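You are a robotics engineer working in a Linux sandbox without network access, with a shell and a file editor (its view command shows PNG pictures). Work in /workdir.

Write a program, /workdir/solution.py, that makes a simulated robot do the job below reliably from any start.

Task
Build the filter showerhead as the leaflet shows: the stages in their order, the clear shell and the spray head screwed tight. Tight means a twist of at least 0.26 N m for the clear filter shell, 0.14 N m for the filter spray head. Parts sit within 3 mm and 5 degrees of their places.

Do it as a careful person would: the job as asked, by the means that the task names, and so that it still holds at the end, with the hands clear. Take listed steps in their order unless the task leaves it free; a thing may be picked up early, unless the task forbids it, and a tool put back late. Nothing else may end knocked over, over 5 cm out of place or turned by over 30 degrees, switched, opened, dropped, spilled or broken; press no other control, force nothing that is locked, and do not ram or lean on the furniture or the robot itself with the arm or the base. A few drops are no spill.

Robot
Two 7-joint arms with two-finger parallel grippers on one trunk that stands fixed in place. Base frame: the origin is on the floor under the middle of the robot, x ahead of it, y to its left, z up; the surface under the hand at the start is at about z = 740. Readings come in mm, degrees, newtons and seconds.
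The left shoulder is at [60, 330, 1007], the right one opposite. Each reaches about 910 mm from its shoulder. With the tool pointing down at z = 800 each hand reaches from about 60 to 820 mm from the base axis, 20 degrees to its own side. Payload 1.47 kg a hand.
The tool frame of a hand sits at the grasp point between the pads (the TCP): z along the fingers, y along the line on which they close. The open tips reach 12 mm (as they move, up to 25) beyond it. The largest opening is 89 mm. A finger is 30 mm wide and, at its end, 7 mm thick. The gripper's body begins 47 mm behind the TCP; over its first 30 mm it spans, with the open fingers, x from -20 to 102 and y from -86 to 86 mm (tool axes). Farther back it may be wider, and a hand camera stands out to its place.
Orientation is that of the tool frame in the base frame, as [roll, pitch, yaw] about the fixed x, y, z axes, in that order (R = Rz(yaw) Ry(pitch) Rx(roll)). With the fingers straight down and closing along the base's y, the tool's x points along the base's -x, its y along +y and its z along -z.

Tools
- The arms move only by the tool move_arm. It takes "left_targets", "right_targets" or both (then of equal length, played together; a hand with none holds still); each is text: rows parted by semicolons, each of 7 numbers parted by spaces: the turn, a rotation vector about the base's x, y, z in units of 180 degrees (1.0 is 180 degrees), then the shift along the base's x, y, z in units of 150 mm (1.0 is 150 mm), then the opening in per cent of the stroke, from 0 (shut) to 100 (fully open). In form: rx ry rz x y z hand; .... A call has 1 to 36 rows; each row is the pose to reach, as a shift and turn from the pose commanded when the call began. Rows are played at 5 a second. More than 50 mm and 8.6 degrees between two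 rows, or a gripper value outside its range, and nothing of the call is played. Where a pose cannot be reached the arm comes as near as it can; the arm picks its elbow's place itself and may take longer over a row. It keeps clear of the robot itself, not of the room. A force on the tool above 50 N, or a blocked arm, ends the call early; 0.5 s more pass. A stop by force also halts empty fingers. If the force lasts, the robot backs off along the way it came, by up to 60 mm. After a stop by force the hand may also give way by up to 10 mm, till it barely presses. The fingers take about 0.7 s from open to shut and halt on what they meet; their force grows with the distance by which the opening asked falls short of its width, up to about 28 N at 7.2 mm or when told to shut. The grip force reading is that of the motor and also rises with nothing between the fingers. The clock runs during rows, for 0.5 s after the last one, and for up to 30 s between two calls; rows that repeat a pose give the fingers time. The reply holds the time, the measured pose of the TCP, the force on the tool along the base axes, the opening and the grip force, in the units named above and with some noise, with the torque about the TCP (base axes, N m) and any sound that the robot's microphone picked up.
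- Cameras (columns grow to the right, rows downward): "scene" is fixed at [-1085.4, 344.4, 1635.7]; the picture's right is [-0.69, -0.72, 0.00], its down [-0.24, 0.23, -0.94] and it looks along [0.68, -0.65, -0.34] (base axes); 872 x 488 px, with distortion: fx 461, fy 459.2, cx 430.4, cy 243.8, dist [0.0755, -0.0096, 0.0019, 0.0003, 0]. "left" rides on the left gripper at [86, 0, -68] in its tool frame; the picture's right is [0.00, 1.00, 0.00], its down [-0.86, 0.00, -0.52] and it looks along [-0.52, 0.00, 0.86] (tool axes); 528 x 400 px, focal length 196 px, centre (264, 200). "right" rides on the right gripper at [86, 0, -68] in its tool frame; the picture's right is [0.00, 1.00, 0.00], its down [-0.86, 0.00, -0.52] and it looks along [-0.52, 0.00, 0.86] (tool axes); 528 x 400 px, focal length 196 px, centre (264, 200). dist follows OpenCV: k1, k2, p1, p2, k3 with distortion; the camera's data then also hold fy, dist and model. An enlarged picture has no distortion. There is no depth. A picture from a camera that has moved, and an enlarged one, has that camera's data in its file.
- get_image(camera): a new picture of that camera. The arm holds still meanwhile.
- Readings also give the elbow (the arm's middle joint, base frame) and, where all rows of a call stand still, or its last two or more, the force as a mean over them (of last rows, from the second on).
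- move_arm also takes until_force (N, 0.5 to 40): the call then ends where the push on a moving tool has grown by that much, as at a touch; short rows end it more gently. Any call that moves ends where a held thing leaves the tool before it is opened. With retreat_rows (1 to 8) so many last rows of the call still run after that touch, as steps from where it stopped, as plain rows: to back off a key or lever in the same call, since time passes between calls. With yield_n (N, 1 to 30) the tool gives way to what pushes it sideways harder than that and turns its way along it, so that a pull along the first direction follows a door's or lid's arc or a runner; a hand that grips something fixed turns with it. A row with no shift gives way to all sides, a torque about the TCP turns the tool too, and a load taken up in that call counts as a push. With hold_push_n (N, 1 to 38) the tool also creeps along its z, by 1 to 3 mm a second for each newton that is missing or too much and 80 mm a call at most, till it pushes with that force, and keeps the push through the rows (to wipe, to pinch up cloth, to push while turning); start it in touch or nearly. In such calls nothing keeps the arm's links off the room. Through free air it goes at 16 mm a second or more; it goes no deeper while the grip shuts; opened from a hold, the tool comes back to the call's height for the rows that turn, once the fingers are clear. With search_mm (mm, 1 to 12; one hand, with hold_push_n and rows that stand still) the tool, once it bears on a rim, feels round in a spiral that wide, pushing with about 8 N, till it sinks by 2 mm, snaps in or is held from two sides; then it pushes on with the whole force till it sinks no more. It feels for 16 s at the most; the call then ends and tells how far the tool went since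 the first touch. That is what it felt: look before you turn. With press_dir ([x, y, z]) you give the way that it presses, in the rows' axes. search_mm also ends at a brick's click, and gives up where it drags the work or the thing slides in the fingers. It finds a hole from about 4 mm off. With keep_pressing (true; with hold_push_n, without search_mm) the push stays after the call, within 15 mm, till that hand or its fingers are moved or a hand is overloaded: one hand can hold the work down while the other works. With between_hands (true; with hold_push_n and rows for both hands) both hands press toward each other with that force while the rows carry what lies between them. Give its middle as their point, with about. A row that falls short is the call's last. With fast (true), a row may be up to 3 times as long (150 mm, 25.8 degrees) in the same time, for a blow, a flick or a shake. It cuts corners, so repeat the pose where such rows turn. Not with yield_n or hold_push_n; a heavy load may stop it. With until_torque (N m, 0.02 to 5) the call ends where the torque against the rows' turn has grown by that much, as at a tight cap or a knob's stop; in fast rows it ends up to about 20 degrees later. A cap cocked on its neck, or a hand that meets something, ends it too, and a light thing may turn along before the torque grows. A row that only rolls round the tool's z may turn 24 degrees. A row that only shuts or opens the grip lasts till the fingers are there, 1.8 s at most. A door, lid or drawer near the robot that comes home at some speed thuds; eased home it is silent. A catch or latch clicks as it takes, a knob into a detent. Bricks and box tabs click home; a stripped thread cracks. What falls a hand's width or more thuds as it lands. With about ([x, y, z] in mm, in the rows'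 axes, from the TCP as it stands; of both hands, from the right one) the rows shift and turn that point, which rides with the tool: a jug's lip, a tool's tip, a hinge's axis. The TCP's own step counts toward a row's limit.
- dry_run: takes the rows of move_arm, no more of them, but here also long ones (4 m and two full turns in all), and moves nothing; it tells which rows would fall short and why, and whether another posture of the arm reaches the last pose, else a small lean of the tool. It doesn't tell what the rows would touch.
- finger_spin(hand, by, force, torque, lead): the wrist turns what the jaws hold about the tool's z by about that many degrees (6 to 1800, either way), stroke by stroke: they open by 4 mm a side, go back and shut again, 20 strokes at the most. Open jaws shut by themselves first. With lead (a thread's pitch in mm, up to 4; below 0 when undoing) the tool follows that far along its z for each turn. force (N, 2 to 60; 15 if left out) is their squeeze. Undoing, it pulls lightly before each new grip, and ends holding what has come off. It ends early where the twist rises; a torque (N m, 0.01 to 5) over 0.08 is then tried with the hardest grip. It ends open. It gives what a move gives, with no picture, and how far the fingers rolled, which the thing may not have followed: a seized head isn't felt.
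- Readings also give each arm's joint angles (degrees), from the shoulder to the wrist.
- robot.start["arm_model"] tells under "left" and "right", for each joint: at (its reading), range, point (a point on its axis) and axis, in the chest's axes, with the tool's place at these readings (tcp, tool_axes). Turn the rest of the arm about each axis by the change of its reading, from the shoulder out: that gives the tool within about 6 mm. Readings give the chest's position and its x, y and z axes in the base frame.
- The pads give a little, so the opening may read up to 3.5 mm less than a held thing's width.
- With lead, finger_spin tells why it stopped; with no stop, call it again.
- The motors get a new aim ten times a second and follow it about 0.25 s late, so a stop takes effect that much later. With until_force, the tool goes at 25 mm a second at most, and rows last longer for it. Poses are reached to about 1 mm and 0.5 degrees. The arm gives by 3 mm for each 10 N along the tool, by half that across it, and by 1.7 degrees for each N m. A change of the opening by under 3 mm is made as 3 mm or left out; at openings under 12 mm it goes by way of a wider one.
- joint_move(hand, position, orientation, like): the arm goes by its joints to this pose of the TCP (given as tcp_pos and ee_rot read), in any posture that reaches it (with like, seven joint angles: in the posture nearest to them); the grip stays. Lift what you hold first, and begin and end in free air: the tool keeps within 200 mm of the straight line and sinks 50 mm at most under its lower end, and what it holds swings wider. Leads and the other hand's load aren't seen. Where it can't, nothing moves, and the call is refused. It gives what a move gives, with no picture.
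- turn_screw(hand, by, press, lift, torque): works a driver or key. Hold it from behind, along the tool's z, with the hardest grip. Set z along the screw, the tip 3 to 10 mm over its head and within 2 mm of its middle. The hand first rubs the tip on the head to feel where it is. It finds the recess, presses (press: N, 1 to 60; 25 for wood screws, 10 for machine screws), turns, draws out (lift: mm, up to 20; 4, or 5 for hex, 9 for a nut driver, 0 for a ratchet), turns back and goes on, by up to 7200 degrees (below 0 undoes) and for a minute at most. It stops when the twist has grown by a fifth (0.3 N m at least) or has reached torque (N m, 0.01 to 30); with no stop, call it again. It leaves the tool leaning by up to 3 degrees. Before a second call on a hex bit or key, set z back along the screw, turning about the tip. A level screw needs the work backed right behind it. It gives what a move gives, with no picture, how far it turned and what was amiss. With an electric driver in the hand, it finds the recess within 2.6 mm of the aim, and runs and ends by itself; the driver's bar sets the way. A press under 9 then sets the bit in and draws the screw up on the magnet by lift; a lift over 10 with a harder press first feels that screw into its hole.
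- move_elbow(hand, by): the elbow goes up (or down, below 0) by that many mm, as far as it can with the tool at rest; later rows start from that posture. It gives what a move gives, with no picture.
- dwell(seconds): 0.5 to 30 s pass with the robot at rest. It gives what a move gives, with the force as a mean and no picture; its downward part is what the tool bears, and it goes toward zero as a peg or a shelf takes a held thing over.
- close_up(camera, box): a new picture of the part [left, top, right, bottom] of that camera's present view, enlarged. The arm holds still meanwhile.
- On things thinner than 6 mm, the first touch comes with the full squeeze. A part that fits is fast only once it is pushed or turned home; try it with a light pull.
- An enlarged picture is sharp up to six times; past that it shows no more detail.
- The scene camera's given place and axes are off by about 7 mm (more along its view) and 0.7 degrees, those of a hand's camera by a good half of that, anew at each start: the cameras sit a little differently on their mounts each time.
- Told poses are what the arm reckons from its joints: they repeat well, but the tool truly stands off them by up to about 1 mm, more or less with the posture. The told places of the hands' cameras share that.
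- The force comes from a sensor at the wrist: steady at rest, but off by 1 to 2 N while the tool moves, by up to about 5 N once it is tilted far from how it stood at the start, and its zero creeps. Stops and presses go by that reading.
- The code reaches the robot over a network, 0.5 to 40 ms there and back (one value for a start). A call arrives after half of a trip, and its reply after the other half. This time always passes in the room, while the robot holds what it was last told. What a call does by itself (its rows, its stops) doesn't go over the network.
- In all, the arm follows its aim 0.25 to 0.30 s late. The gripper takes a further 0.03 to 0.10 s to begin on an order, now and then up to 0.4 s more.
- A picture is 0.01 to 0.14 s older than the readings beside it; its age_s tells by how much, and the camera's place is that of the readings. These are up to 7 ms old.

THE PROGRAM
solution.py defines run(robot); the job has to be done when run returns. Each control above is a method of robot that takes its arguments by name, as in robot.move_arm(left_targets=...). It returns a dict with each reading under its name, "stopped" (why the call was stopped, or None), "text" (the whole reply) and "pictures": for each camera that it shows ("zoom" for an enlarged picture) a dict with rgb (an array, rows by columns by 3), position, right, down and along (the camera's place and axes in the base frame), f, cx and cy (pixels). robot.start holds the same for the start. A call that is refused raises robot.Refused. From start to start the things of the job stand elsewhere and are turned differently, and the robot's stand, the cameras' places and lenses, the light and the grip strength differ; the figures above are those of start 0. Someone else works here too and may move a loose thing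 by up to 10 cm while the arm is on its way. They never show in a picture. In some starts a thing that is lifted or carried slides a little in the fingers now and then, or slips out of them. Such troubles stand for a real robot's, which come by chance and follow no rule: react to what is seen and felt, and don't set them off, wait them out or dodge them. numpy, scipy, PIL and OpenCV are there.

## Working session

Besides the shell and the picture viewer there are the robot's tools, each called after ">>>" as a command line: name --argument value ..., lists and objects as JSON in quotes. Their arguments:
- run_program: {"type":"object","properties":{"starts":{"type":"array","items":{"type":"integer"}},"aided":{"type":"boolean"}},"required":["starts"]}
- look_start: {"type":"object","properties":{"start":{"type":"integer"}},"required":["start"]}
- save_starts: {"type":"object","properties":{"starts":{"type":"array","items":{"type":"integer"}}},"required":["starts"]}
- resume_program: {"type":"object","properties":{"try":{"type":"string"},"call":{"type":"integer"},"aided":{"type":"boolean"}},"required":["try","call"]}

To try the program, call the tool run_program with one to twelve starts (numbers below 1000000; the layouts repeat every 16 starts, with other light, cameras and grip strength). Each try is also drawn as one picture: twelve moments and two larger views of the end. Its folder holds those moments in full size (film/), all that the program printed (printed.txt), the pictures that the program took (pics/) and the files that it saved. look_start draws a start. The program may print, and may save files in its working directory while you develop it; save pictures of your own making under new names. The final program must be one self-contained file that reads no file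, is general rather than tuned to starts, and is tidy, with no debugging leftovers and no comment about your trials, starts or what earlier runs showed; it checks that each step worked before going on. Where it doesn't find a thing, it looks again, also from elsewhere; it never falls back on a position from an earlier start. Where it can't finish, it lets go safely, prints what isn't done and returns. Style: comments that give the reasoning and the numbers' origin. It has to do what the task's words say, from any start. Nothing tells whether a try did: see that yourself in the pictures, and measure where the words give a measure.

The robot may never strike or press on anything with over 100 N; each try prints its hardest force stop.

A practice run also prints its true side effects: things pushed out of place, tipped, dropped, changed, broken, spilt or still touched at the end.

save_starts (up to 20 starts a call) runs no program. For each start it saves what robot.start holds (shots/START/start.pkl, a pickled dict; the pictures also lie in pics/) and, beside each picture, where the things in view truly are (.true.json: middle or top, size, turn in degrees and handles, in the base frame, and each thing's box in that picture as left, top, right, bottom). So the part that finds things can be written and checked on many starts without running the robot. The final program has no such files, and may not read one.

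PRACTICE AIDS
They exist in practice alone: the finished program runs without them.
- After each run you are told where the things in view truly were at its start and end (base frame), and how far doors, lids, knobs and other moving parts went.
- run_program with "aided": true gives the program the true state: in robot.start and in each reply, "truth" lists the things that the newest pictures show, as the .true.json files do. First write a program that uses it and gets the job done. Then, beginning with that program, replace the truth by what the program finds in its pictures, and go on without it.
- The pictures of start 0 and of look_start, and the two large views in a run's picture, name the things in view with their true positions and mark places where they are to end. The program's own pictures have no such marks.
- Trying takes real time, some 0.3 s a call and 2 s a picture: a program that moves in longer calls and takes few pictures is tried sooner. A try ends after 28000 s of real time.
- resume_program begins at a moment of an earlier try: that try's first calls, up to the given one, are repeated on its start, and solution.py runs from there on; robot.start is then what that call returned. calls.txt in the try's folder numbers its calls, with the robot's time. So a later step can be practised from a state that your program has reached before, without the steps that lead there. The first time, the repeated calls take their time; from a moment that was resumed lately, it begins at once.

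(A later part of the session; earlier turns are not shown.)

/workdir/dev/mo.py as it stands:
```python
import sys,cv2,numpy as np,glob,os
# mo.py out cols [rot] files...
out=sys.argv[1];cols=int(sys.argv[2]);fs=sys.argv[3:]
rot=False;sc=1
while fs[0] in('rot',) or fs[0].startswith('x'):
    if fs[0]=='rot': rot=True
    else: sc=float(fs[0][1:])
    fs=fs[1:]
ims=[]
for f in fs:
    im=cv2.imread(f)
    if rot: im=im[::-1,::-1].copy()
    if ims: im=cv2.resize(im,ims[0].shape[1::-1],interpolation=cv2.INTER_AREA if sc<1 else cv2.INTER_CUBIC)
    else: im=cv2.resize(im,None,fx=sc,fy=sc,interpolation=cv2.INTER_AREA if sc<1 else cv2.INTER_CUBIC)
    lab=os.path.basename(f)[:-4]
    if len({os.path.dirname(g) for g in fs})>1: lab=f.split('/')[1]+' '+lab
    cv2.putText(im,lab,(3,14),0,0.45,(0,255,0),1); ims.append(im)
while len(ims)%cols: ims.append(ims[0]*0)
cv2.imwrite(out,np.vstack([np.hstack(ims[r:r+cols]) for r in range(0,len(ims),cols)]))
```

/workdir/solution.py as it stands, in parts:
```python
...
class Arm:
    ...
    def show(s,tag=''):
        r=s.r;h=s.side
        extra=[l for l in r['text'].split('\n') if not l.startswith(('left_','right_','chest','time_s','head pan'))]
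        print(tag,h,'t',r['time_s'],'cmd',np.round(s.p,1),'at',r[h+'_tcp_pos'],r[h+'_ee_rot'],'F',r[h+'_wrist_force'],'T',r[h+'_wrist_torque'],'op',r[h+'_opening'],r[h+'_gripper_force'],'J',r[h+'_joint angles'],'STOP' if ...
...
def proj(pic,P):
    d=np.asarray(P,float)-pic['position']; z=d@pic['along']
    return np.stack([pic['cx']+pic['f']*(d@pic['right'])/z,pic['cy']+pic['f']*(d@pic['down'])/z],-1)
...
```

View /workdir/dev/a.png

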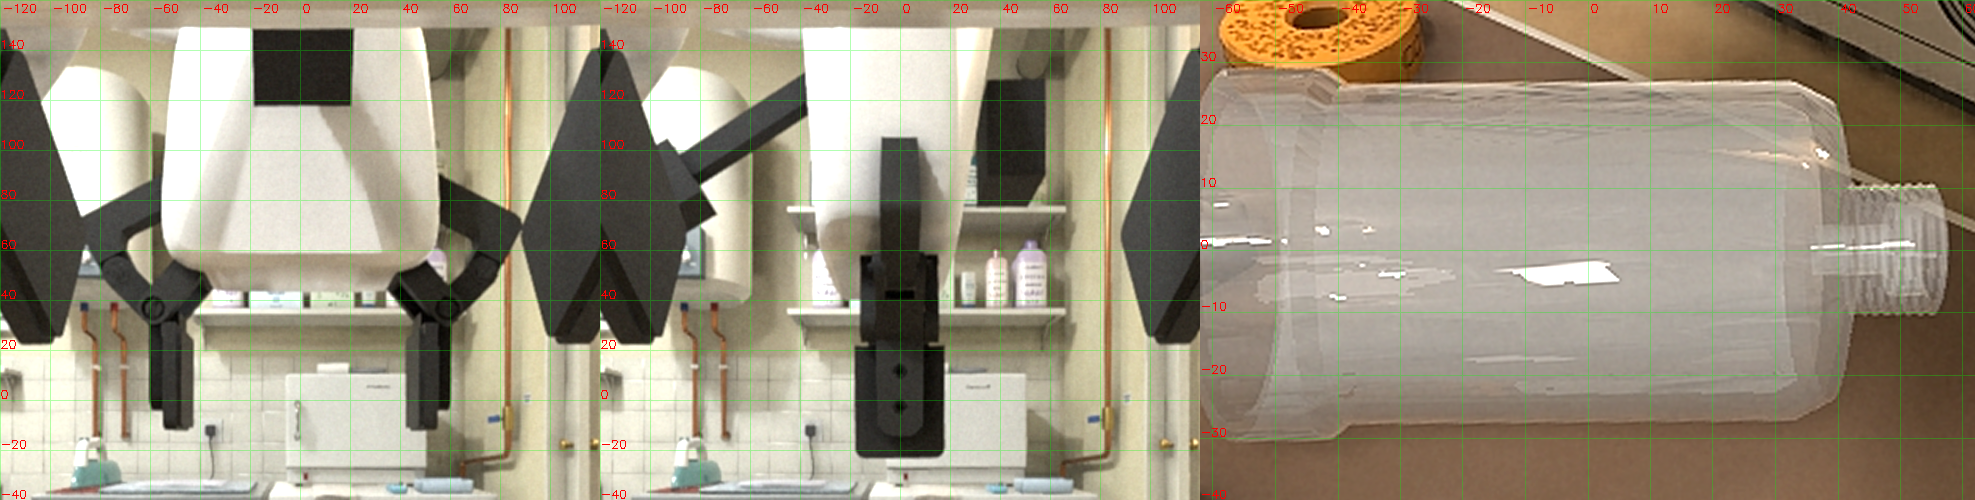

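```bash
cd /workdir/dev; cat > src/10_head.py <<'E'
import cv2
import numpy as np
from scipy.ndimage import gaussian_filter1d
from scipy.optimize import least_squares
from scipy.spatial.transform import Rotation

UP = np.array([0.0, 0.0, 1.0])
MM = np.newaxis


class Failure(Exception):
    """A step can't be completed."""


# ------------------------------------------------------------------ geometry

def norm(v):
    return np.linalg.norm(v, axis=-1)


def unit(v):
    return v / np.maximum(norm(v), 1e-12)[..., None]


def level(degrees):
    """The level unit vector at this angle from the base's x."""
    t = np.radians(degrees)
    return np.stack([np.cos(t), np.sin(t), 0 * t], -1)


def bearing(v):
    return np.degrees(np.arctan2(v[1], v[0]))


def wrap(angle, period=360.0):
    return (angle + period / 2) % period - period / 2


def turn(vector):
    """The matrix of a rotation vector in degrees."""
    return Rotation.from_rotvec(vector, degrees=True).as_matrix()


def turn_of(matrix):
    return Rotation.from_matrix(matrix).as_rotvec(degrees=True)


def angle(a, b):
    return np.degrees(np.arctan2(norm(np.cross(a, b)), a @ b))


def swing(a, b):
    """The smallest rotation that takes direction a to direction b."""
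    return turn(unit(np.cross(a, b)) * angle(a, b))


def tool(heading, lean=0.0):
    """The tool's axes with the fingers down and the camera looking along heading.
    A positive lean swings the fingers forward, which lowers the camera."""
    return turn(UP * heading) @ turn([0, -lean, 0]) @ np.diag([-1.0, 1.0, -1.0])


def grid(u, v, span, step):
    """Shifts up to span along the directions u and v."""
    k = np.arange(-int(span / step), int(span / step) + 1) * step
    return (k[:, None, None] * u + k[None, :, None] * v).reshape(-1, 3)


class Pose:
    """Where a round part is: the middle of its lower end, and its axis."""

    def __init__(self, foot, axis=UP, quality=0.0):
        self.foot, self.axis, self.quality = np.array(foot, float), unit(np.array(axis, float)), quality

    def at(self, height):
        return self.foot + self.axis * height

    def __repr__(self):
        return f"{np.round(self.foot, 2)} axis {np.round(self.axis, 3)} fit {self.quality:.2f}"


E
sed -i '/^MM = /d' src/10_head.py
cat > src/20_view.py <<'E'
# -------------------------------------------------------------------- shapes

class Shape:
    """A turned part. profile: (radius, height) corners, anticlockwise round its half section.
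    creases: corners that show as a line even where they aren't on the silhouette.
    blind: corners (with the side that follows each) that don't show reliably."""

    def __init__(self, profile, creases=(), blind=()):
        self.profile, self.creases, self.blind = np.array(profile, float), creases, blind
        self.radius, self.height = self.profile.max(0)
        section = np.zeros((1300, 320), np.uint8)  # 0.1 mm cells, from 2 mm under the foot
        cv2.fillPoly(section, [np.round(self.profile * 10 + [0, 20]).astype(np.int32)], 1)
        self.section = cv2.erode(section, np.ones((3, 3)))

    def hides(self, pose, points, eye):
        """Which of the points lie behind this part's material, seen from eye."""
        steps = np.r_[np.arange(0.5, 10, 0.5), np.arange(10, 150, 2.5)]
        q = points[:, None] + unit(eye - points)[:, None] * steps[:, None] - pose.foot
        z = q @ pose.axis
        r = np.sqrt(np.maximum((q * q).sum(-1) - z * z, 0))
        return self.section[np.clip(z * 10 + 20.5, 0, 1299).astype(int),
                            np.minimum(r * 10 + 0.5, 319).astype(int)].any(1)

    def outline(self, pose, eye, step=1.2):
        """Points and tangents of the edges seen from eye."""
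        eye_z = (eye - pose.foot) @ pose.axis
        toward = eye - pose.at(eye_z)
        sides = np.roll(self.profile, -1, 0) - self.profile
        normals = unit(sides[:, ::-1] * [1, -1])
        # A side faces the eye at the azimuth t where a cos t + b > 0.
        a = normals[:, 0] * norm(toward)
        b = normals[:, 1] * (eye_z - self.profile[:, 1]) - normals[:, 0] * self.profile[:, 0]
        rows = []  # radius, height, azimuth, then the tangent: outward, around, along
        for i, (r, z) in enumerate(self.profile):
            if i in self.blind:
                continue
            t = np.linspace(0, 2 * np.pi, int(2 * np.pi * r / step), endpoint=False)
            before, after = (a[j] * np.cos(t) + b[j] > 0 for j in (i - 1, i))
            convex = sides[i - 1, 0] * sides[i, 1] > sides[i - 1, 1] * sides[i, 0]
            shows = ((before != after) & convex) | (before & after & (i in self.creases))
            rows += [(r, z, azimuth, 0, 1, 0) for azimuth in t[shows]]
            if abs(b[i]) < abs(a[i]):
                count = int(norm(sides[i]) / step)
                rows += [(*(self.profile[i] + sides[i] * (k + 0.5) / count), way * np.arccos(-b[i] / a[i]),
                          sides[i, 0], 0, sides[i, 1]) for way in (1, -1) for k in range(count)]
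        r, z, t, outward, around, along = np.array(rows).T[..., None]
        radial = np.cos(t) * unit(toward) + np.sin(t) * np.cross(pose.axis, unit(toward))
        points = pose.foot + radial * r + pose.axis * z
        tangents = unit(radial * outward + np.cross(pose.axis, radial) * around + pose.axis * along)
        seen = ~self.hides(pose, points, eye)
        return points[seen], tangents[seen]


# The kit's dimensions, measured on the parts in calibrated close-ups.
BASE = Shape([(0, 0), (13, 0), (13, 16), (26, 16), (29, 19.5), (29, 30), (24.9, 30), (24.9, 43.2), (24, 44),
              (6, 44), (6, 119), (4, 122), (0, 122)], creases=(11,), blind=(1, 2))
SEAL = Shape([(25.8, 0), (28, 0), (28.9, 1), (29, 3), (28.3, 4), (25.3, 4.2)], creases=(5,))
SCREEN = Shape([(7.4, 0), (21.8, 0), (22.35, 0.5), (22.35, 3.4), (21.8, 4), (7.4, 4), (6.4, 2)], creases=(5,), blind=(0, 6))
STAGE = Shape([(7.8, 0), (21.7, 0), (22.5, 1), (22.5, 13), (21.7, 14), (7.8, 14), (6.4, 12.2), (6.4, 1.8)],
              creases=(5, 6))
SHELL = Shape([(0, 0), (26, 0), (29.5, 0), (29.5, 16), (27, 20), (27, 88), (23.5, 94.5), (10.4, 97), (10.4, 111),
               (0, 111)])
RESTRICTOR = Shape([(0, 0), (6, 0), (6.75, 1), (6.8, 17), (6, 18), (0, 18)])
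HEAD = Shape([(0, 0), (15, 0), (15, 23), (10, 27), (10, 30), (14, 39), (28.8, 53), (29, 62.8), (27, 64.8), (25.5, 65),
              (0, 65)], creases=(9,))

SOCKET_FLATS = 27.6  # across the flats of the hexagonal socket in the board's block


# ------------------------------------------------------------------ pictures

class View:
    """A picture of a hand's camera, with the camera's place corrected by the calibration."""

    def __init__(self, picture, arm):
        self.rgb = picture["rgb"].astype(np.float32)
        self.focal, self.middle = picture["f"], np.array([picture["cx"], picture["cy"]])
        self.told = (np.array(picture["position"], float),
                     np.array([picture["right"], picture["down"], picture["along"]]).T)
        self.hand = arm.position, arm.axes, arm.opening
        self.remount(arm.mount_error)

    def remount(self, error):
        """error: the camera's shift and turn on its mount, in its own axes."""
        self.eye, self.axes = self.told[0] + self.told[1] @ error[:3], self.told[1] @ turn(error[3:])

    def project(self, points):
        q = (points - self.eye) @ self.axes
        return self.middle + self.focal * q[..., :2] / np.maximum(q[..., 2:], 1)

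    def grain(self, point):
        """The millimetres that one pixel covers at the point."""
        return (point - self.eye) @ self.axes[:, 2] / self.focal

    def pixels(self, places):
        """Interpolated colours; places has two or more leading dimensions' worth of (column, row)."""
        q = (places - 0.5).astype(np.float32).reshape(-1, places.shape[-2], 2)
        colours = cv2.remap(self.rgb, q, None, cv2.INTER_LINEAR, borderMode=cv2.BORDER_REPLICATE)
        return colours.reshape(*places.shape[:-1], 3)

    def colours(self, points):
        return self.pixels(self.project(points))

    def shows(self, points):
        """Which points are inside the picture and not behind the camera's own hand."""
        places = self.project(points)
        shown = ((places > 4) & (places < np.array(self.rgb.shape[1::-1]) - 4)).all(-1)
        position, axes, opening = self.hand
        eye = (self.eye - position) @ axes
        rays = (points - self.eye) @ axes + 1e-9
        for box in hand_boxes(opening)[:FRONT_BOXES]:
            low, high = (box[0] - eye) / rays, (box[1] - eye) / rays
            enter, leave = np.minimum(low, high).max(-1), np.maximum(low, high).min(-1)
            shown &= ~((enter < leave) & (enter < 1) & (leave > 0))
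        return shown

    def contrast(self, points, across):
        """0 to 1: how clearly the colour changes between points - across and points + across.
        Dividing by the root of the brightness evens out the sensor's grain."""
        a, b = self.colours(points + across), self.colours(points - across)
        step = norm(a - b) / np.sqrt((a + b).mean(-1) / 2 + 10)
        return step / (step + 1.5)

    def edges(self, points, tangents, reach):
        """Seeks the edge within reach (mm) of each point of an outline. Returns the directions
        across the outline, how far along them the edge lies, and a weight for its clearness."""
        across = unit(np.cross(tangents, points - self.eye))
        places = self.project(points)
        along = unit(self.project(points + tangents * 0.01) - places)
        normal = along[:, ::-1] * [-1, 1]
        scale = ((self.project(points + across * 0.01) - places) * normal).sum(1) * 100
        width = int(np.ceil(reach * np.median(abs(scale)))) + 3
        k = np.arange(-width, width + 1)
        line = places[:, None] + normal[:, None] * k[:, None]
        colours = sum(self.pixels(line + along[:, None] * j) for j in range(-2, 3)) / 5
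        slope = norm(gaussian_filter1d(colours, 1.0, axis=1, order=1))
        clear = slope / np.sqrt(gaussian_filter1d(colours.mean(2), 3, axis=1) + 10)
        peak = np.pad((slope[:, 1:-1] >= slope[:, :-2]) & (slope[:, 1:-1] > slope[:, 2:]), ((0, 0), (1, 1)))
        merit = peak * clear / (clear + 0.5) * np.exp(-(k / scale[:, None] / reach) ** 2)
        i, j = np.arange(len(points)), np.clip(merit.argmax(1), 1, 2 * width - 1)
        a, b, c = slope[i, j - 1], slope[i, j], slope[i, j + 1]
        found = merit.max(1) > 0
        offsets = found * (k[j] + 0.5 * (a - c) / np.minimum(a - 2 * b + c, -1e-6)) / scale
        return across, offsets, found * clear[i, j] ** 2 / (clear[i, j] ** 2 + 0.25 ** 2)


def search(shape, view, poses, shifts, blur=0.7):
    """Of all the poses, moved by all the shifts, the one whose outline shows best."""
    best = None
    for pose in poses:
        points, tangents = shape.outline(pose, view.eye, shape.radius / 10)
        across = unit(np.cross(tangents, points - view.eye)) * blur
        merit = view.contrast(points + shifts[:, None], across).mean(1)
        if best is None or merit.max() > best.quality:
            best = Pose(pose.foot + shifts[merit.argmax()], pose.axis, merit.max())
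    return best


def fit(shape, views, pose, slack=(5, 5, 5), tilt=5.0, keep=None):
    """Moves the pose till the part's outline lies on the pictures' edges. slack (mm along the
    base's axes) and tilt (degrees) say how far off the given pose may be; keep picks the points
    of the outline to use. The result's quality is the share of the outline that lies on an edge."""
    start, middle = pose, shape.height / 2
    stiffness = 1 / np.r_[slack, [tilt] * 3]
    grain = max(view.grain(pose.foot) for view in views)
    for reach in np.maximum([2.0, 1.4, 1.0, 0.7, 0.5, 0.5], 2.5 * grain):
        found = []
        for view in views:
            points, tangents = shape.outline(pose, view.eye, min(1.2, shape.radius / 12))
            used = view.shows(points) & (keep(points, view) if keep else True)
            if used.sum() > 10:
                across, offsets, weights = view.edges(points[used], tangents[used], reach)
                found.append((np.c_[across, np.radians(np.cross(points[used] - pose.at(middle), across))],
                              offsets, weights))
        if not found:
            return Pose(pose.foot, pose.axis)
        slopes, offsets, weights = (np.concatenate(column) for column in zip(*found))
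        moved = np.r_[pose.at(middle) - start.at(middle), turn_of(swing(start.axis, pose.axis))]
        change = np.zeros(6)
        for _ in range(5):  # Cauchy weights: edges of shadows and neighbours lose their pull
            w = weights / (1 + ((offsets - slopes @ change) / (reach / 4)) ** 2) / 0.3 ** 2
            change = np.linalg.solve(slopes.T * w @ slopes + np.diag(stiffness ** 2),
                                     slopes.T * w @ offsets - stiffness ** 2 * moved)
        axis = turn(change[3:]) @ pose.axis
        on_edge = abs(offsets - slopes @ change) < max(0.25, 0.8 * grain)
        pose = Pose(pose.at(middle) + change[:3] - axis * middle, axis, (weights * on_edge).mean())
    return pose


def hexagon(yaw, flats, count=10):
    """Points along a level hexagon's sides (a corner lies at yaw), and their outward normals."""
    normals = np.repeat(level(yaw + 30 + 60 * np.arange(6)), count, 0)
    along = np.tile(np.linspace(-0.23, 0.23, count) * flats, 6)[:, None]
    return normals * flats / 2 + np.cross(UP, normals) * along, normals


def socket_corners(middle, yaw, flats=SOCKET_FLATS):
    return middle + level(yaw + 60 * np.arange(6)) * flats / np.sqrt(3)


def find_socket(view, guess, yaw, span):
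    """The corners of the socket's rim, sought within span of guess; None where it doesn't show.
    Its size is left free, since the camera's height over it may not be known yet."""
    points, normals = hexagon(yaw, SOCKET_FLATS, 6)
    places = guess + grid(level(0), level(90), span, 0.6)
    outside, inside = (np.log(view.colours(places[:, None] + points + normals * way).mean(2) + 10)
                       for way in (0.9, -0.9))
    middle, flats = places[np.clip(outside - inside, -0.2, 0.2).mean(1).argmax()], SOCKET_FLATS
    for reach in np.maximum([1.2, 0.8, 0.5], 2 * view.grain(middle)):
        points, normals = hexagon(yaw, flats)
        across, offsets, weights = view.edges(middle + points, np.cross(UP, normals), reach)
        slopes = np.c_[across[:, :2], np.radians(np.cross(points, across)[:, 2]), (across * normals).sum(1) / 2]
        change = np.zeros(4)
        for _ in range(5):
            w = weights / (1 + ((offsets - slopes @ change) / (reach / 5)) ** 2)
            change = np.linalg.solve(slopes.T * w @ slopes + 1e-3 * np.eye(4), slopes.T * w @ offsets)
        middle, yaw, flats = middle + [*change[:2], 0], yaw + change[2], flats + change[3]
    on_edge = (abs(offsets - slopes @ change) < reach / 3) & (weights > 0.3) & view.shows(middle + points)
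    return socket_corners(middle, yaw, flats) if on_edge.mean() > 0.7 else None


E
cat > src/30_arm.py <<'E'
# ----------------------------------------------------------------- the robot

STROKE = 88.8
CAMERA = np.array([86.5, 0.5, -67.0])  # in the tool frame; its axes are right, down, along
CAMERA_AXES = np.array([[0, 1, 0], [-0.8565, 0, -0.5162], [-0.5162, 0, 0.8565]]).T
FRONT_BOXES = 7  # so many of hand_boxes lie in front of the camera


def tip(opening):
    """How far the fingertips reach beyond the TCP: they swing on links of 55 mm,
    from 12 mm when open to 25 mm at most."""
    return np.sqrt(55 ** 2 - (opening / 2 - 8.9) ** 2) - 30


def hand_boxes(opening):
    """The hand as boxes (lowest and highest corner) in the tool frame."""
    y, z = opening / 2, tip(opening)
    finger = [((-16, y, z - 42), (16, y + 7, z)),  # pad
              ((-8, y + 7, z - 42), (8, y + 13, z - 8)),  # its backing
              ((-15, y + 2, z - 66), (15, y + 24, z - 42))]  # knuckle
    finger += [((a[0], -b[1], a[2]), (b[0], -a[1], b[2])) for a, b in finger]
    return np.array(finger + [((-21, -54, -80), (21, 54, -47)),  # palm
                              ((-8, -y - 44, -95), (8, y + 44, -45)),  # outer links
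                              ((-58, -56, -150), (38, 56, -78)),  # body
                              ((70, -22, -105), (104, 22, -60)),  # camera
                              ((30, -10, -135), (90, 10, -90)),  # its strut
                              ((-48, -48, -300), (48, 48, -150))], float)  # wrist


class Arm:
    """One arm with its gripper and camera."""

    def __init__(self, robot, side):
        self.robot, self.side, self.sign = robot, side, 1 if side == "left" else -1
        self.model = {name: np.array(value) for name, value in robot.start["arm_model"][side].items()}
        self.chest = np.array(robot.start["chest position"])
        self.lens = robot.start["pictures"][side]
        self.mount_error = np.zeros(6)
        self.gap = STROKE  # the opening asked for
        self.read(robot.start)

    def read(self, reply):
        self.reply = reply
        self.position, self.force, self.torque, self.joints, self.opening = (
            np.array(reply[f"{self.side}_{name}"], float)
            for name in ("tcp_pos", "wrist_force", "wrist_torque", "joint angles", "opening"))
        self.axes = Rotation.from_euler("xyz", reply[self.side + "_ee_rot"], degrees=True).as_matrix()
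        trace(self)  #DEV
        return reply

    # -- kinematics

    def forward(self, joints):
        """The tool's place and axes at these joint angles, and each joint's point and axis."""
        rotation, shift, points, axes = np.eye(3), self.chest, [], []
        turns = turn(self.model["axis"] * (joints - self.model["at"])[:, None])
        for point, axis, own in zip(self.model["point"], self.model["axis"], turns):
            points.append(rotation @ point + shift)
            axes.append(rotation @ axis)
            rotation, shift = rotation @ own, points[-1] - rotation @ own @ point
        return (rotation @ self.model["tcp"] + shift, rotation @ self.model["tool_axes"].T,
                np.array(points), np.array(axes))

    def winding(self, axes):
        """The hand's heading, counted toward the arm's own side from -30 to 330 degrees:
        that is the last joint's range, so a hand must never turn through -30."""
        return (self.sign * (bearing(axes[:, 1]) - 90) + 30) % 360 - 30

    def posture(self, position, axes):
        """Joint angles with the elbow up for this pose of the tool; None where it is out of
        reach or a joint would come near its end."""
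        out = position - axes[:, 2] * 250 - self.chest - self.model["point"][0]
        azimuth = -self.sign * bearing(out)
        joints = np.array([azimuth, 0, 0, 115, 0, 65, azimuth - 180 + self.winding(axes)])
        freedom = np.array([1, 1, 0.3, 1, 1, 1, 1])
        for _ in range(25):
            place, frame, points, pivots = self.forward(joints)
            error = np.r_[(position - place) / 5, turn_of(axes @ frame.T)]  # 5 mm count as a degree
            if norm(error) < 0.2:
                spare = np.minimum(joints - self.model["range"][:, 0], self.model["range"][:, 1] - joints)
                return joints if (spare > [10, 10, 10, 6, 10, 10, 15]).all() and joints[3] > 30 else None
            slopes = np.r_[np.radians(np.cross(pivots, place - points)).T / 5, pivots.T] * freedom
            change = freedom * (slopes.T @ np.linalg.solve(slopes @ slopes.T + 0.002 * np.eye(6), error))
            joints = joints + change * min(1, 25 / abs(change).max())
        return None

    # -- motion

    def play(self, rows, **options):
        """rows: (turn, shift) from the commanded pose."""
        text = "; ".join(" ".join(f"{v:.5f}" for v in (*np.divide(rotation, 180), *np.divide(shift, 150),
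                                                        min(100, self.gap / STROKE * 100)))
                         for rotation, shift in rows)
        return self.read(self.robot.move_arm(**{self.side + "_targets": text}, **options))

    def shift(self, by=(0, 0, 0), rotation=(0, 0, 0), step=40.0, rest=0, **options):
        """A straight move from the commanded pose, step mm a row, then rest rows standing still."""
        count = int(np.clip(np.ceil(max(norm(by) / step, norm(rotation) / 8)), 1, 36 - rest))
        shares = [(k + 1) / count for k in range(count)] + [1] * rest
        return self.play([(np.multiply(rotation, s), np.multiply(by, s)) for s in shares], **options)

    def way(self, position, axes, step=40.0):
        """Poses along the straight way to a pose, the hand turning the way that its wrist allows."""
        twist = self.sign * (self.winding(axes) - self.winding(self.axes))
        tip_over = turn_of(turn(-UP * twist) @ axes @ self.axes.T)
        count = int(np.ceil(max(norm(position - self.position) / step, (abs(twist) + norm(tip_over)) / 8, 1)))
        return [(self.position + (position - self.position) * s, turn(UP * twist * s) @ turn(tip_over * s) @ self.axes)
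                for s in np.arange(1, count + 1) / count]

    def move(self, position, axes=None, step=40.0, rest=0):
        """Through free air to a pose."""
        way = self.way(np.array(position, float), self.axes if axes is None else axes, step)
        while way:  # 20 rows stay under the half turn that a rotation vector can tell
            part, way = way[:20], way[20:]
            rows = [(turn_of(frame @ self.axes.T), place - self.position) for place, frame in part]
            self.play(rows + rows[-1:] * (0 if way else rest))

    def settle(self, position, axes):
        """Moves, then takes out the millimetre by which the arm stops short."""
        self.move(position, axes, step=20, rest=1)
        for _ in range(3):
            off, twist = position - self.position, turn_of(axes @ self.axes.T)
            if norm(off) < 0.35 and norm(twist) < 0.2:
                break
            self.shift(off * 0.8, twist * 0.8, rest=1)

    def grip(self, gap):
        self.gap = gap
        self.shift(rest=1)

    def home(self):
        """Out over the arm's own side of the table, with the elbow up and the wrist unwound."""
        position, axes = np.array([330, self.sign * 400, 1060.0]), tool(self.sign * 110)
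        self.read(self.robot.joint_move(
            hand=self.side, position=position.tolist(), like=self.posture(position, axes).tolist(),
            orientation=Rotation.from_matrix(axes).as_euler("xyz", degrees=True).tolist()))

    # -- the camera

    def look(self, point=None, radius=0.0):
        """A picture; given a point, an enlarged one of the ball with this radius round it."""
        if point is None:
            return View(self.robot.get_image(camera=self.side)["pictures"][self.side], self)
        q = ((point - self.position) @ self.axes - CAMERA) @ CAMERA_AXES - self.mount_error[:3]
        size = np.array(self.lens["rgb"].shape[1::-1])
        middle = np.array([self.lens["cx"], self.lens["cy"]]) + self.lens["f"] * q[:2] / q[2]
        share = np.clip(2 * radius * self.lens["f"] * norm(q) / q[2] ** 2 / size[1], 1 / 6, 1)
        corner = np.clip(middle - size * share / 2, 0, size * (1 - share))
        box = np.round(np.r_[corner, corner + size * share]).astype(int).tolist()
        return View(self.robot.close_up(camera=self.side, box=box)["pictures"]["zoom"], self)


def viewpoint(point, axes, distance, right=0.0, down=0.0):
    """Where the TCP has to be for the camera to see the point at this distance,
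    so many degrees right of and under the picture's middle."""
    ray = CAMERA_AXES @ unit(np.r_[np.tan(np.radians([right, down])), 1])
    return point - axes @ (CAMERA + ray * distance)


E
cat > src/90_dev.py <<'E'


import pickle, sys
np.set_printoptions(suppress=True, precision=2, linewidth=200)
DEV = dict(n=0, truth={}, views=[])


def trace(a):
    r = a.reply
    extra = [l for l in r['text'].split('\n') if not l.startswith(('left_', 'right_', 'chest', 'time_s', 'head pan', 'stops so far')) and 'joints allow' not in l]
    f = sys._getframe(2); names = []
    while f and len(names) < 4 and f.f_code.co_name != 'run':
        if f.f_code.co_name != 'play': names.append(f.f_code.co_name)
        f = f.f_back
    print(f"  #{DEV['n']} {'<'.join(names)} {a.side[0]} t{r['time_s']} p{np.round(a.position,1)} h{a.winding(a.axes):.0f} F{a.force} T{a.torque} op{a.opening} g{r[a.side+'_gripper_force']}", *extra)


class Spy:
    def __init__(s, robot):
        s._r = robot; s.start = robot.start; s.Refused = robot.Refused; s._note(robot.start)
    def _note(s, r):
        for t in r.get('truth') or []:
            n = t['name'].split()
            n = n[0] if n[-1] == 'stage' else n[-1]
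            if n == 'screen': n += str(sum(u['name'] == t['name'] for u in r['truth'][:r['truth'].index(t)]))
            DEV['truth'][n] = t
    def __getattr__(s, k):
        def f(**kw):
            DEV['n'] += 1
            r = getattr(s._r, k)(**kw); s._note(r); return r
        return f


_vi = View.__init__
def _init(s, pic, arm):
    _vi(s, pic, arm); s.n = DEV['n']
    DEV['views'].append(dict(n=s.n, side=arm.side, hand=s.hand, mount=arm.mount_error))
    pickle.dump(DEV['views'], open('views.pkl', 'wb'))
View.__init__ = _init


def tr(n):
    t = DEV['truth'].get(n)
    if t: print('   TRUTH', n, t['centre'], 'yaw', t['yaw'], 'tilt', t['tilt'], t['foot_top_z'])
    return t
E
cat > exp1.py <<'E'
def calibrate(arm, guess, yaw):
    seen=[]
    for hd,lean,d,ax,ay in ((90,-30,400,0,0),(20,0,240,0,0),(90,10,270,0,-35),(135,-20,270,35,0),(135,-20,270,-35,0),(180,-10,400,0,-20),(250,0,240,0,0),(170,-25,240,0,0)):
        R=tool(arm.sign*hd,lean); arm.move(viewpoint(guess,R,d,ax,ay),R,rest=2)
        v=arm.look(guess,40); c=find_socket(v,guess,yaw,18)
        if c is not None: seen.append((v,v.project(c)))
    def res(x):
        r=[]
        for v,o in seen:
            v.remount(x[:6]); e=(v.project(socket_corners(x[6:9],x[9]))-o)*v.grain(x[6:9]); m=e.mean(0)
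            r+=[*m/.2,*((e-m)/.06).ravel()]
        return np.array(r)
    s=least_squares(res,np.r_[np.zeros(6),guess,yaw],loss='soft_l1'); print('cal',len(seen),s.x,norm(s.fun.reshape(len(seen),-1)[:,:2])*.2)
    arm.mount_error=s.x[:6]; arm.socket=s.x[6:9]; return s.x[9]
def run(robot):
    robot=Spy(robot); L,Rr=Arm(robot,'left'),Arm(robot,'right'); T=DEV['truth']
    B=T['board']; yaw=B['yaw']+90; S=np.array(B['centre'])+level(yaw)*25+UP*12
    L.home();Rr.home()
    calibrate(L,S,yaw);L.home();yaw=calibrate(Rr,S,yaw)
    a=Rr; P=Pose(np.array(T['base']['centre'])-UP*61); byaw=tr('base')['yaw']
    for hd in (-90,-150):
        R=tool(hd,10); a.move(viewpoint(P.at(8),R,260,0,25)+UP*100,R); a.move(viewpoint(P.at(8),R,260,0,25),R,rest=2); a.look(P.at(8),30); a.shift(UP*100)
    R=tool(-90); a.move(P.at(165),R,rest=2); v=a.look(P.at(60),60); P=fit(BASE,[v],P); print(P)
    a.gap=40; a.settle(P.at(150),R); a.shift(-UP*60,step=10,until_force=6); a.grip(0); a.shift(UP*140,rest=2)
    v=a.look(a.position-UP*50,50); Q=fit(BASE,[v],Pose(a.position-UP*90)); print(Q,a.position); tr('base')
    g=(Q.foot-a.position)@a.axes; ga=Q.axis@a.axes
    a.move(a.socket+UP*300)
    R2=tool(270,59); L.move(viewpoint(a.position-UP*90,R2,200,0,10),R2,rest=2); L.look(a.position-UP*85,30); L.home()
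    R=tool(-90+wrap(yaw-90-byaw,60)); R=swing(R@ga,UP)@R
    a.move(a.socket+UP*30-R@g,R); a.settle(a.socket+UP*3-R@g,R); a.look(a.socket,50); tr('base')
    a.shift(-UP*22,step=2,until_force=5); tr('base'); a.look(a.socket,50); tr('base')
    a.grip(40); a.shift(UP*70,rest=2); v=a.look(a.socket+UP*45,60); print(fit(BASE,[v],Pose(a.socket-UP*16))); tr('base')
E
cat > exp.sh <<'E'
cd /workdir/dev; cat src/10_head.py src/20_view.py src/30_arm.py src/90_dev.py "$@" > ../solution.py
E
bash exp.sh exp1.py
```

```text
(no output)
```

>>> run_program --starts '[6]' --aided true

```text
start 6: the program ran to its end; ended at 105 s after 69 calls; force stops 0; side effects: none; picture: runs/008_start6/film.png
truly, at the start (base frame, mm): shower filter base middle [340.0, 6.0, 809.0], turned -81.0 degrees; filter housing seal middle [359.0, 84.0, 757.0], turned -90.0 degrees; steel filter screen middle [359.0, 175.0, 758.0], turned -90.0 degrees; cotton filter stage middle [578.0, -199.0, 755.0], turned -50.0 degrees; copper filter stage middle [507.0, 267.0, 747.0], turned 11.0 degrees; carbon filter stage middle [386.0, -134.0, 755.0], turned 153.0 degrees; mineral filter stage middle [477.0, 158.0, 755.0], turned 78.0 degrees; steel filter screen middle [359.0, -255.0, 758.0], turned -90.0 degrees; flow restrictor middle [438.0, -137.0, 757.0], turned -26.0 degrees; clear filter shell middle [566.0, -114.0, 776.0], turned -123.0 degrees; filter spray head middle [586.0, 222.0, 780.0], turned -98.0 degrees; brown work board middle [444.0, -40.0, 752.0], turned -90.0 degrees; shower filter leaflet middle [749.0, -10.0, 873.0], turned -93.0 degrees
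truly, at the end (base frame, mm): shower filter base middle [469.0, -40.0, 809.0], turned -90.0 degrees; filter housing seal middle [359.0, 84.0, 757.0], turned -90.0 degrees; steel filter screen middle [359.0, 175.0, 758.0], turned -90.0 degrees; cotton filter stage middle [578.0, -199.0, 755.0], turned -50.0 degrees; copper filter stage middle [507.0, 267.0, 747.0], turned 11.0 degrees; carbon filter stage middle [386.0, -134.0, 755.0], turned 153.0 degrees; mineral filter stage middle [477.0, 158.0, 755.0], turned 78.0 degrees; steel filter screen middle [359.0, -255.0, 758.0], turned -90.0 degrees; flow restrictor middle [438.0, -137.0, 757.0], turned -26.0 degrees; clear filter shell middle [578.0, -123.0, 776.0], turned -37.0 degrees; filter spray head middle [586.0, 222.0, 780.0], turned -98.0 degrees; brown work board middle [444.0, -40.0, 752.0], turned -90.0 degrees; shower filter leaflet middle [749.0, -10.0, 873.0], turned -93.0 degrees; purple work board middle [524.0, -50.0, 536.0], turned -90.0 degrees
 p[339.8   6.4 898.9] h90 F[ 0.  -0.1  0.1] T[ 0.01 -0.02  0.  ] op40.4 g0.1
  #47 shift<settle r t74.8 p[339.9   6.3 900.2] h90 F[-0.1 -0.3  0. ] T[ 0.04 -0.03  0.  ] op40.4 g0.1
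  #48 shift<settle r t75.8 p[340.5   5.5 899.1] h90 F[-0.1 -0.3  0.2] T[ 0.04 -0.04  0.01] op40.4 g0.0
  #49 shift<settle r t76.8 p[339.6   6.4 898.9] h90 F[-0.3 -0.3 -0.3] T[ 0.05 -0.05  0.01] op40.4 g0.0
  #50 shift r t79.7 p[339.4   6.6 838.3] h90 F[-0.2 -0.3  0.1] T[ 0.04 -0.04  0.01] op40.4 g0.1
  #51 shift<grip r t81.1 p[339.6   6.5 838.2] h90 F[ 0.3 -0.6  0.3] T[ 0.04 -0.08  0.  ] op12.0 g27.8
  #52 shift r t82.9 p[339.6   6.4 979.1] h90 F[-0.2 -0.3 -1.6] T[ 0.04 -0.04  0.  ] op12.0 g27.5
[339.43   5.21 889.77] axis [0.01 0.01 1.  ] fit 0.90 [339.6   6.4 979.1]
   TRUTH base [340.0, 6.0, 950.0] yaw -80.0 tilt 0 [889.0, 1011.0]
  #54 move r t84.5 p[ 469.5  -40.2 1064.9] h90 F[ 0.1  0.1 -1.8] T[0. 0. 0.] op12.0 g28.0
  #55 move l t89.1 p[ 429.3  153.7 1002. ] h224 F[-0.3  0.6 -0.2] T[-0.1   0.    0.04] op88.8 g0.0
  #56 move l t91.7 p[468.8  54.7 980. ] h270 F[-0.4  0.3 -0.8] T[-0.16 -0.03  0.03] op88.8 g0.2
  #58 home l t95.2 p[ 330.   399.9 1060.6] h110 F[ 0.  -0.1  0. ] T[ 0.01 -0.01  0.01] op88.8 g0.0
  #59 move r t96.7 p[468.3 -40.1 883.7] h99 F[-0.4  0.3 -1.1] T[-0.04 -0.08  0.  ] op11.6 g27.7
  #60 move<settle r t97.9 p[468.1 -40.9 857. ] h99 F[-0.2 -0.2 -1.3] T[ 0.02 -0.04  0.01] op11.6 g27.7
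  #61 shift<settle r t98.9 p[469.2 -40.  857.2] h99 F[ 0.1 -0.4 -1.2] T[0.06 0.   0.01] op11.6 g27.6
  #62 shift<settle r t99.8 p[469.1 -40.  856.7] h99 F[-0.3 -0.3 -1.3] T[ 0.05 -0.06  0.01] op11.6 g27.9
  #63 shift<settle r t100.8 p[467.6 -40.4 857.3] h99 F[-0.3 -0.2 -1.4] T[ 0.02 -0.05  0.01] op11.6 g28.0
   TRUTH base [468.0, -40.0, 828.0] yaw -89.0 tilt 1 [766.0, 890.0]
  #65 shift r t102.3 p[468.1 -40.8 852.4] h99 F[-0.1  0.  -1.3] T[ 0.   -0.03  0.  ] op11.6 g27.8 stopped in row 5 (right hand): the force on the tool changed by as much as was asked; the commanded pose now lies on the row's line, as far along as the tool got
   TRUTH base [469.0, -41.0, 823.0] yaw -89.0 tilt 1 [761.0, 885.0]
   TRUTH base [469.0, -41.0, 823.0] yaw -89.0 tilt 1 [761.0, 885.0]
  #67 shift<grip r t103.5 p[468.1 -40.6 853. ] h99 F[-0.2 -0.6  0.1] T[ 0.08 -0.05  0.01] op40.0 g0.0
  #68 shift r t104.9 p[467.9 -40.6 922.8] h99 F[0.1 0.2 0.1] T[-0.04  0.01  0.01] op40.0 g0.0
[468.98 -40.38 749.35] axis [-0.    0.01  1.  ] fit 0.81
   TRUTH base [469.0, -40.0, 809.0] yaw -90.0 tilt 0 [748.0, 870.0]
```

```bash
cd /workdir; grep -E "^cal|#4[3-6]|^\[" runs/008_start6/printed.txt; ls runs/008_start6/pics/*zoom.png | tail -8| xargs -n1 basename | tr '\n' ' '; wc -l runs/008_start6/calls.txt; Z=(runs/008_start6/pics/*zoom.png); python3 dev/mo.py dev/a.png 4 rot x0.9 ${Z[@]:16}
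```

```text
cal 8 [ -1.07   1.82   2.77  -0.31  -0.07   0.2  469.2  -39.74 763.2    0.05] [0.07 0.08 0.2  0.16 0.24 0.13 0.05 0.06]
cal 8 [  0.1   -1.45   1.39  -0.07   0.08  -0.08 468.93 -40.37 764.75   0.07] [0.26 0.2  0.22 0.6  0.17 0.22 0.12 0.39]
  #43 shift r t69.5 p[461.4  77.1 909.7] h150 F[ 0.  -0.4 -0.1] T[0.06 0.   0.  ] op88.8 g0.1
  #44 move r t72.2 p[340.2   5.8 913.3] h90 F[ 0.3 -0.1  0.1] T[0.   0.05 0.01] op88.8 g0.0
[340.3    5.4  749.19] axis [-0.    0.01  1.  ] fit 0.80
  #46 move<settle r t73.9 p[339.8   6.4 898.9] h90 F[ 0.  -0.1  0.1] T[ 0.01 -0.02  0.  ] op40.4 g0.1
[339.43   5.21 889.77] axis [0.01 0.01 1.  ] fit 0.90 [339.6   6.4 979.1]
[468.98 -40.38 749.35] axis [-0.    0.01  1.  ] fit 0.81
048_zoom.png 052_zoom.png 056_zoom.png 066_zoom.png 071_zoom.png 080_zoom.png 082_zoom.png 085_zoom.png 69 runs/008_start6/calls.txt
```

View /workdir/dev/a.png

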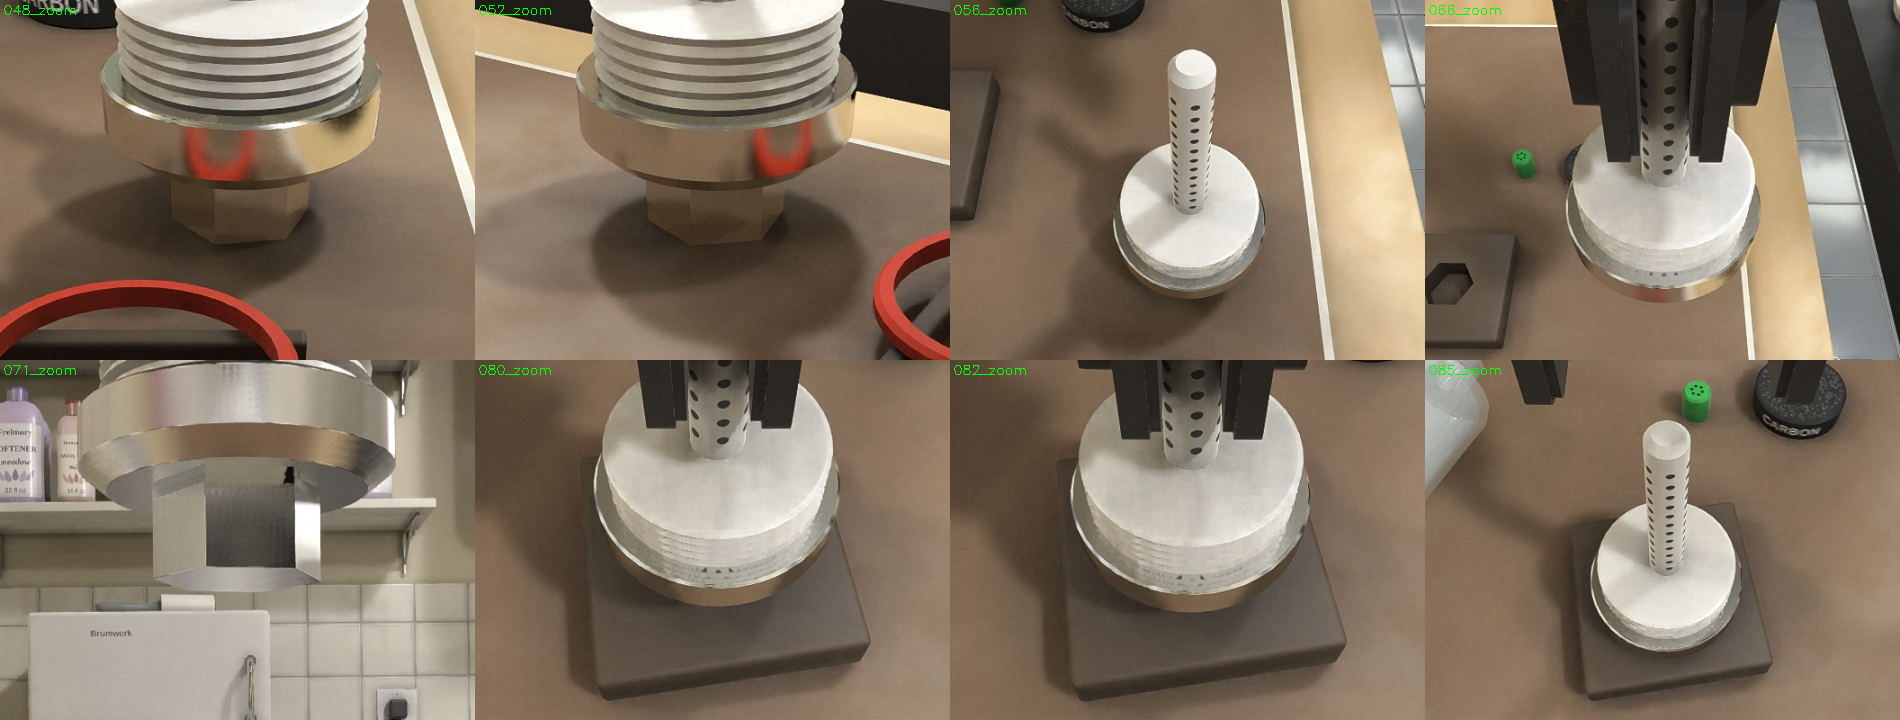

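```bash
cd /workdir/dev; cat > exp2.py <<'E'
def run(robot):
    global trace
    trace=lambda a:0
    a=Arm(robot,'right'); a.shift(UP*40,rest=3); p0=a.position; R0=a.axes
    def rep(tag,n,f):
        o=[];r=[]
        for i in range(n): f(i); o.append(a.position-p0); r.append(turn_of(a.axes@R0.T))
        print(tag); print(np.array(o).T.round(1)); print('  rot sd',np.std(r,0))
    rep('dwell',6,lambda i:a.read(robot.dwell(seconds=0.5)))
    rep('still',8,lambda i:a.shift(rest=1))
    rep('x+.2',12,lambda i:a.shift([.2,0,0],rest=1))
    rep('x-.2',12,lambda i:a.shift([-.2,0,0],rest=1))
    rep('y+.3',8,lambda i:a.shift([0,.3,0],rest=1))
    rep('y-.3',8,lambda i:a.shift([0,-.3,0],rest=1))
    rep('z+-10',10,lambda i:a.shift([0,0,10*(-1)**i],step=2,rest=1))
    rep('z-2',10,lambda i:a.shift([0,0,-2],rest=1))
    rep('z+2',10,lambda i:a.shift([0,0,2],rest=1))
    rep('rot',10,lambda i:a.shift(rotation=np.array([.2,.2,.2])*(-1)**i,rest=1))
    rep('x+-20',6,lambda i:a.shift([20*(-1)**i,0,0],rest=4))
E
bash exp.sh exp2.py
```

```text
(no output)
```

>>> resume_program --try "runs/008_start6" --call 69

```text
start 6: the program crashed; ended at 105 s after 0 calls; force stops 0; side effects: none; picture: runs/009_start6/film.png
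truly, at the start (base frame, mm): shower filter base middle [340.0, 6.0, 809.0], turned -81.0 degrees; filter housing seal middle [359.0, 84.0, 757.0], turned -90.0 degrees; steel filter screen middle [359.0, 175.0, 758.0], turned -90.0 degrees; cotton filter stage middle [578.0, -199.0, 755.0], turned -50.0 degrees; copper filter stage middle [507.0, 267.0, 747.0], turned 11.0 degrees; carbon filter stage middle [386.0, -134.0, 755.0], turned 153.0 degrees; mineral filter stage middle [477.0, 158.0, 755.0], turned 78.0 degrees; steel filter screen middle [359.0, -255.0, 758.0], turned -90.0 degrees; flow restrictor middle [438.0, -137.0, 757.0], turned -26.0 degrees; clear filter shell middle [566.0, -114.0, 776.0], turned -123.0 degrees; filter spray head middle [586.0, 222.0, 780.0], turned -98.0 degrees; brown work board middle [444.0, -40.0, 752.0], turned -90.0 degrees; shower filter leaflet middle [749.0, -10.0, 873.0], turned -93.0 degrees
truly, at the end (base frame, mm): shower filter base middle [469.0, -40.0, 809.0], turned -90.0 degrees; filter housing seal middle [359.0, 84.0, 757.0], turned -90.0 degrees; steel filter screen middle [359.0, 175.0, 758.0], turned -90.0 degrees; cotton filter stage middle [578.0, -199.0, 755.0], turned -50.0 degrees; copper filter stage middle [507.0, 267.0, 747.0], turned 11.0 degrees; carbon filter stage middle [386.0, -134.0, 755.0], turned 153.0 degrees; mineral filter stage middle [477.0, 158.0, 755.0], turned 78.0 degrees; steel filter screen middle [359.0, -255.0, 758.0], turned -90.0 degrees; flow restrictor middle [438.0, -137.0, 757.0], turned -26.0 degrees; clear filter shell middle [578.0, -123.0, 776.0], turned -37.0 degrees; filter spray head middle [586.0, 222.0, 780.0], turned -98.0 degrees; brown work board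 middle [444.0, -40.0, 752.0], turned -90.0 degrees; shower filter leaflet middle [749.0, -10.0, 873.0], turned -93.0 degrees; purple work board middle [524.0, -50.0, 536.0], turned -90.0 degrees
Traceback (most recent call last):
  File "solution.py", line 509, in run
    a=Arm(robot,'right'); a.shift(UP*40,rest=3); p0=a.position; R0=a.axes
  File "solution.py", line 338, in __init__
    self.lens = robot.start["pictures"][side]
                ~~~~~~~~~~~~~~~~~~~~~~~^^^^^^
KeyError: 'right'
```

```bash
cd /workdir/dev; python3 - <<'E'
s=open('src/90_dev.py').read()
s=s.replace("""s._note(robot.start)
""","""s._note(robot.start)
        if 'scene' not in robot.start['pictures'] or 'left' not in robot.start['pictures']:
            lens = dict(f=196.3, cx=264.0, cy=200.0, rgb=np.zeros((400, 528, 3), np.uint8))
            s.start = {**robot.start, **s.dwell(seconds=0.5), 'pictures': dict(left=lens, right=lens)}
""")
open('src/90_dev.py','w').write(s)
E
sed -i 's/    a=Arm(robot,.right.);/    robot=Spy(robot); a=Arm(robot,"right");/' exp2.py; bash exp.sh exp2.py
```

```text
(no output)
```

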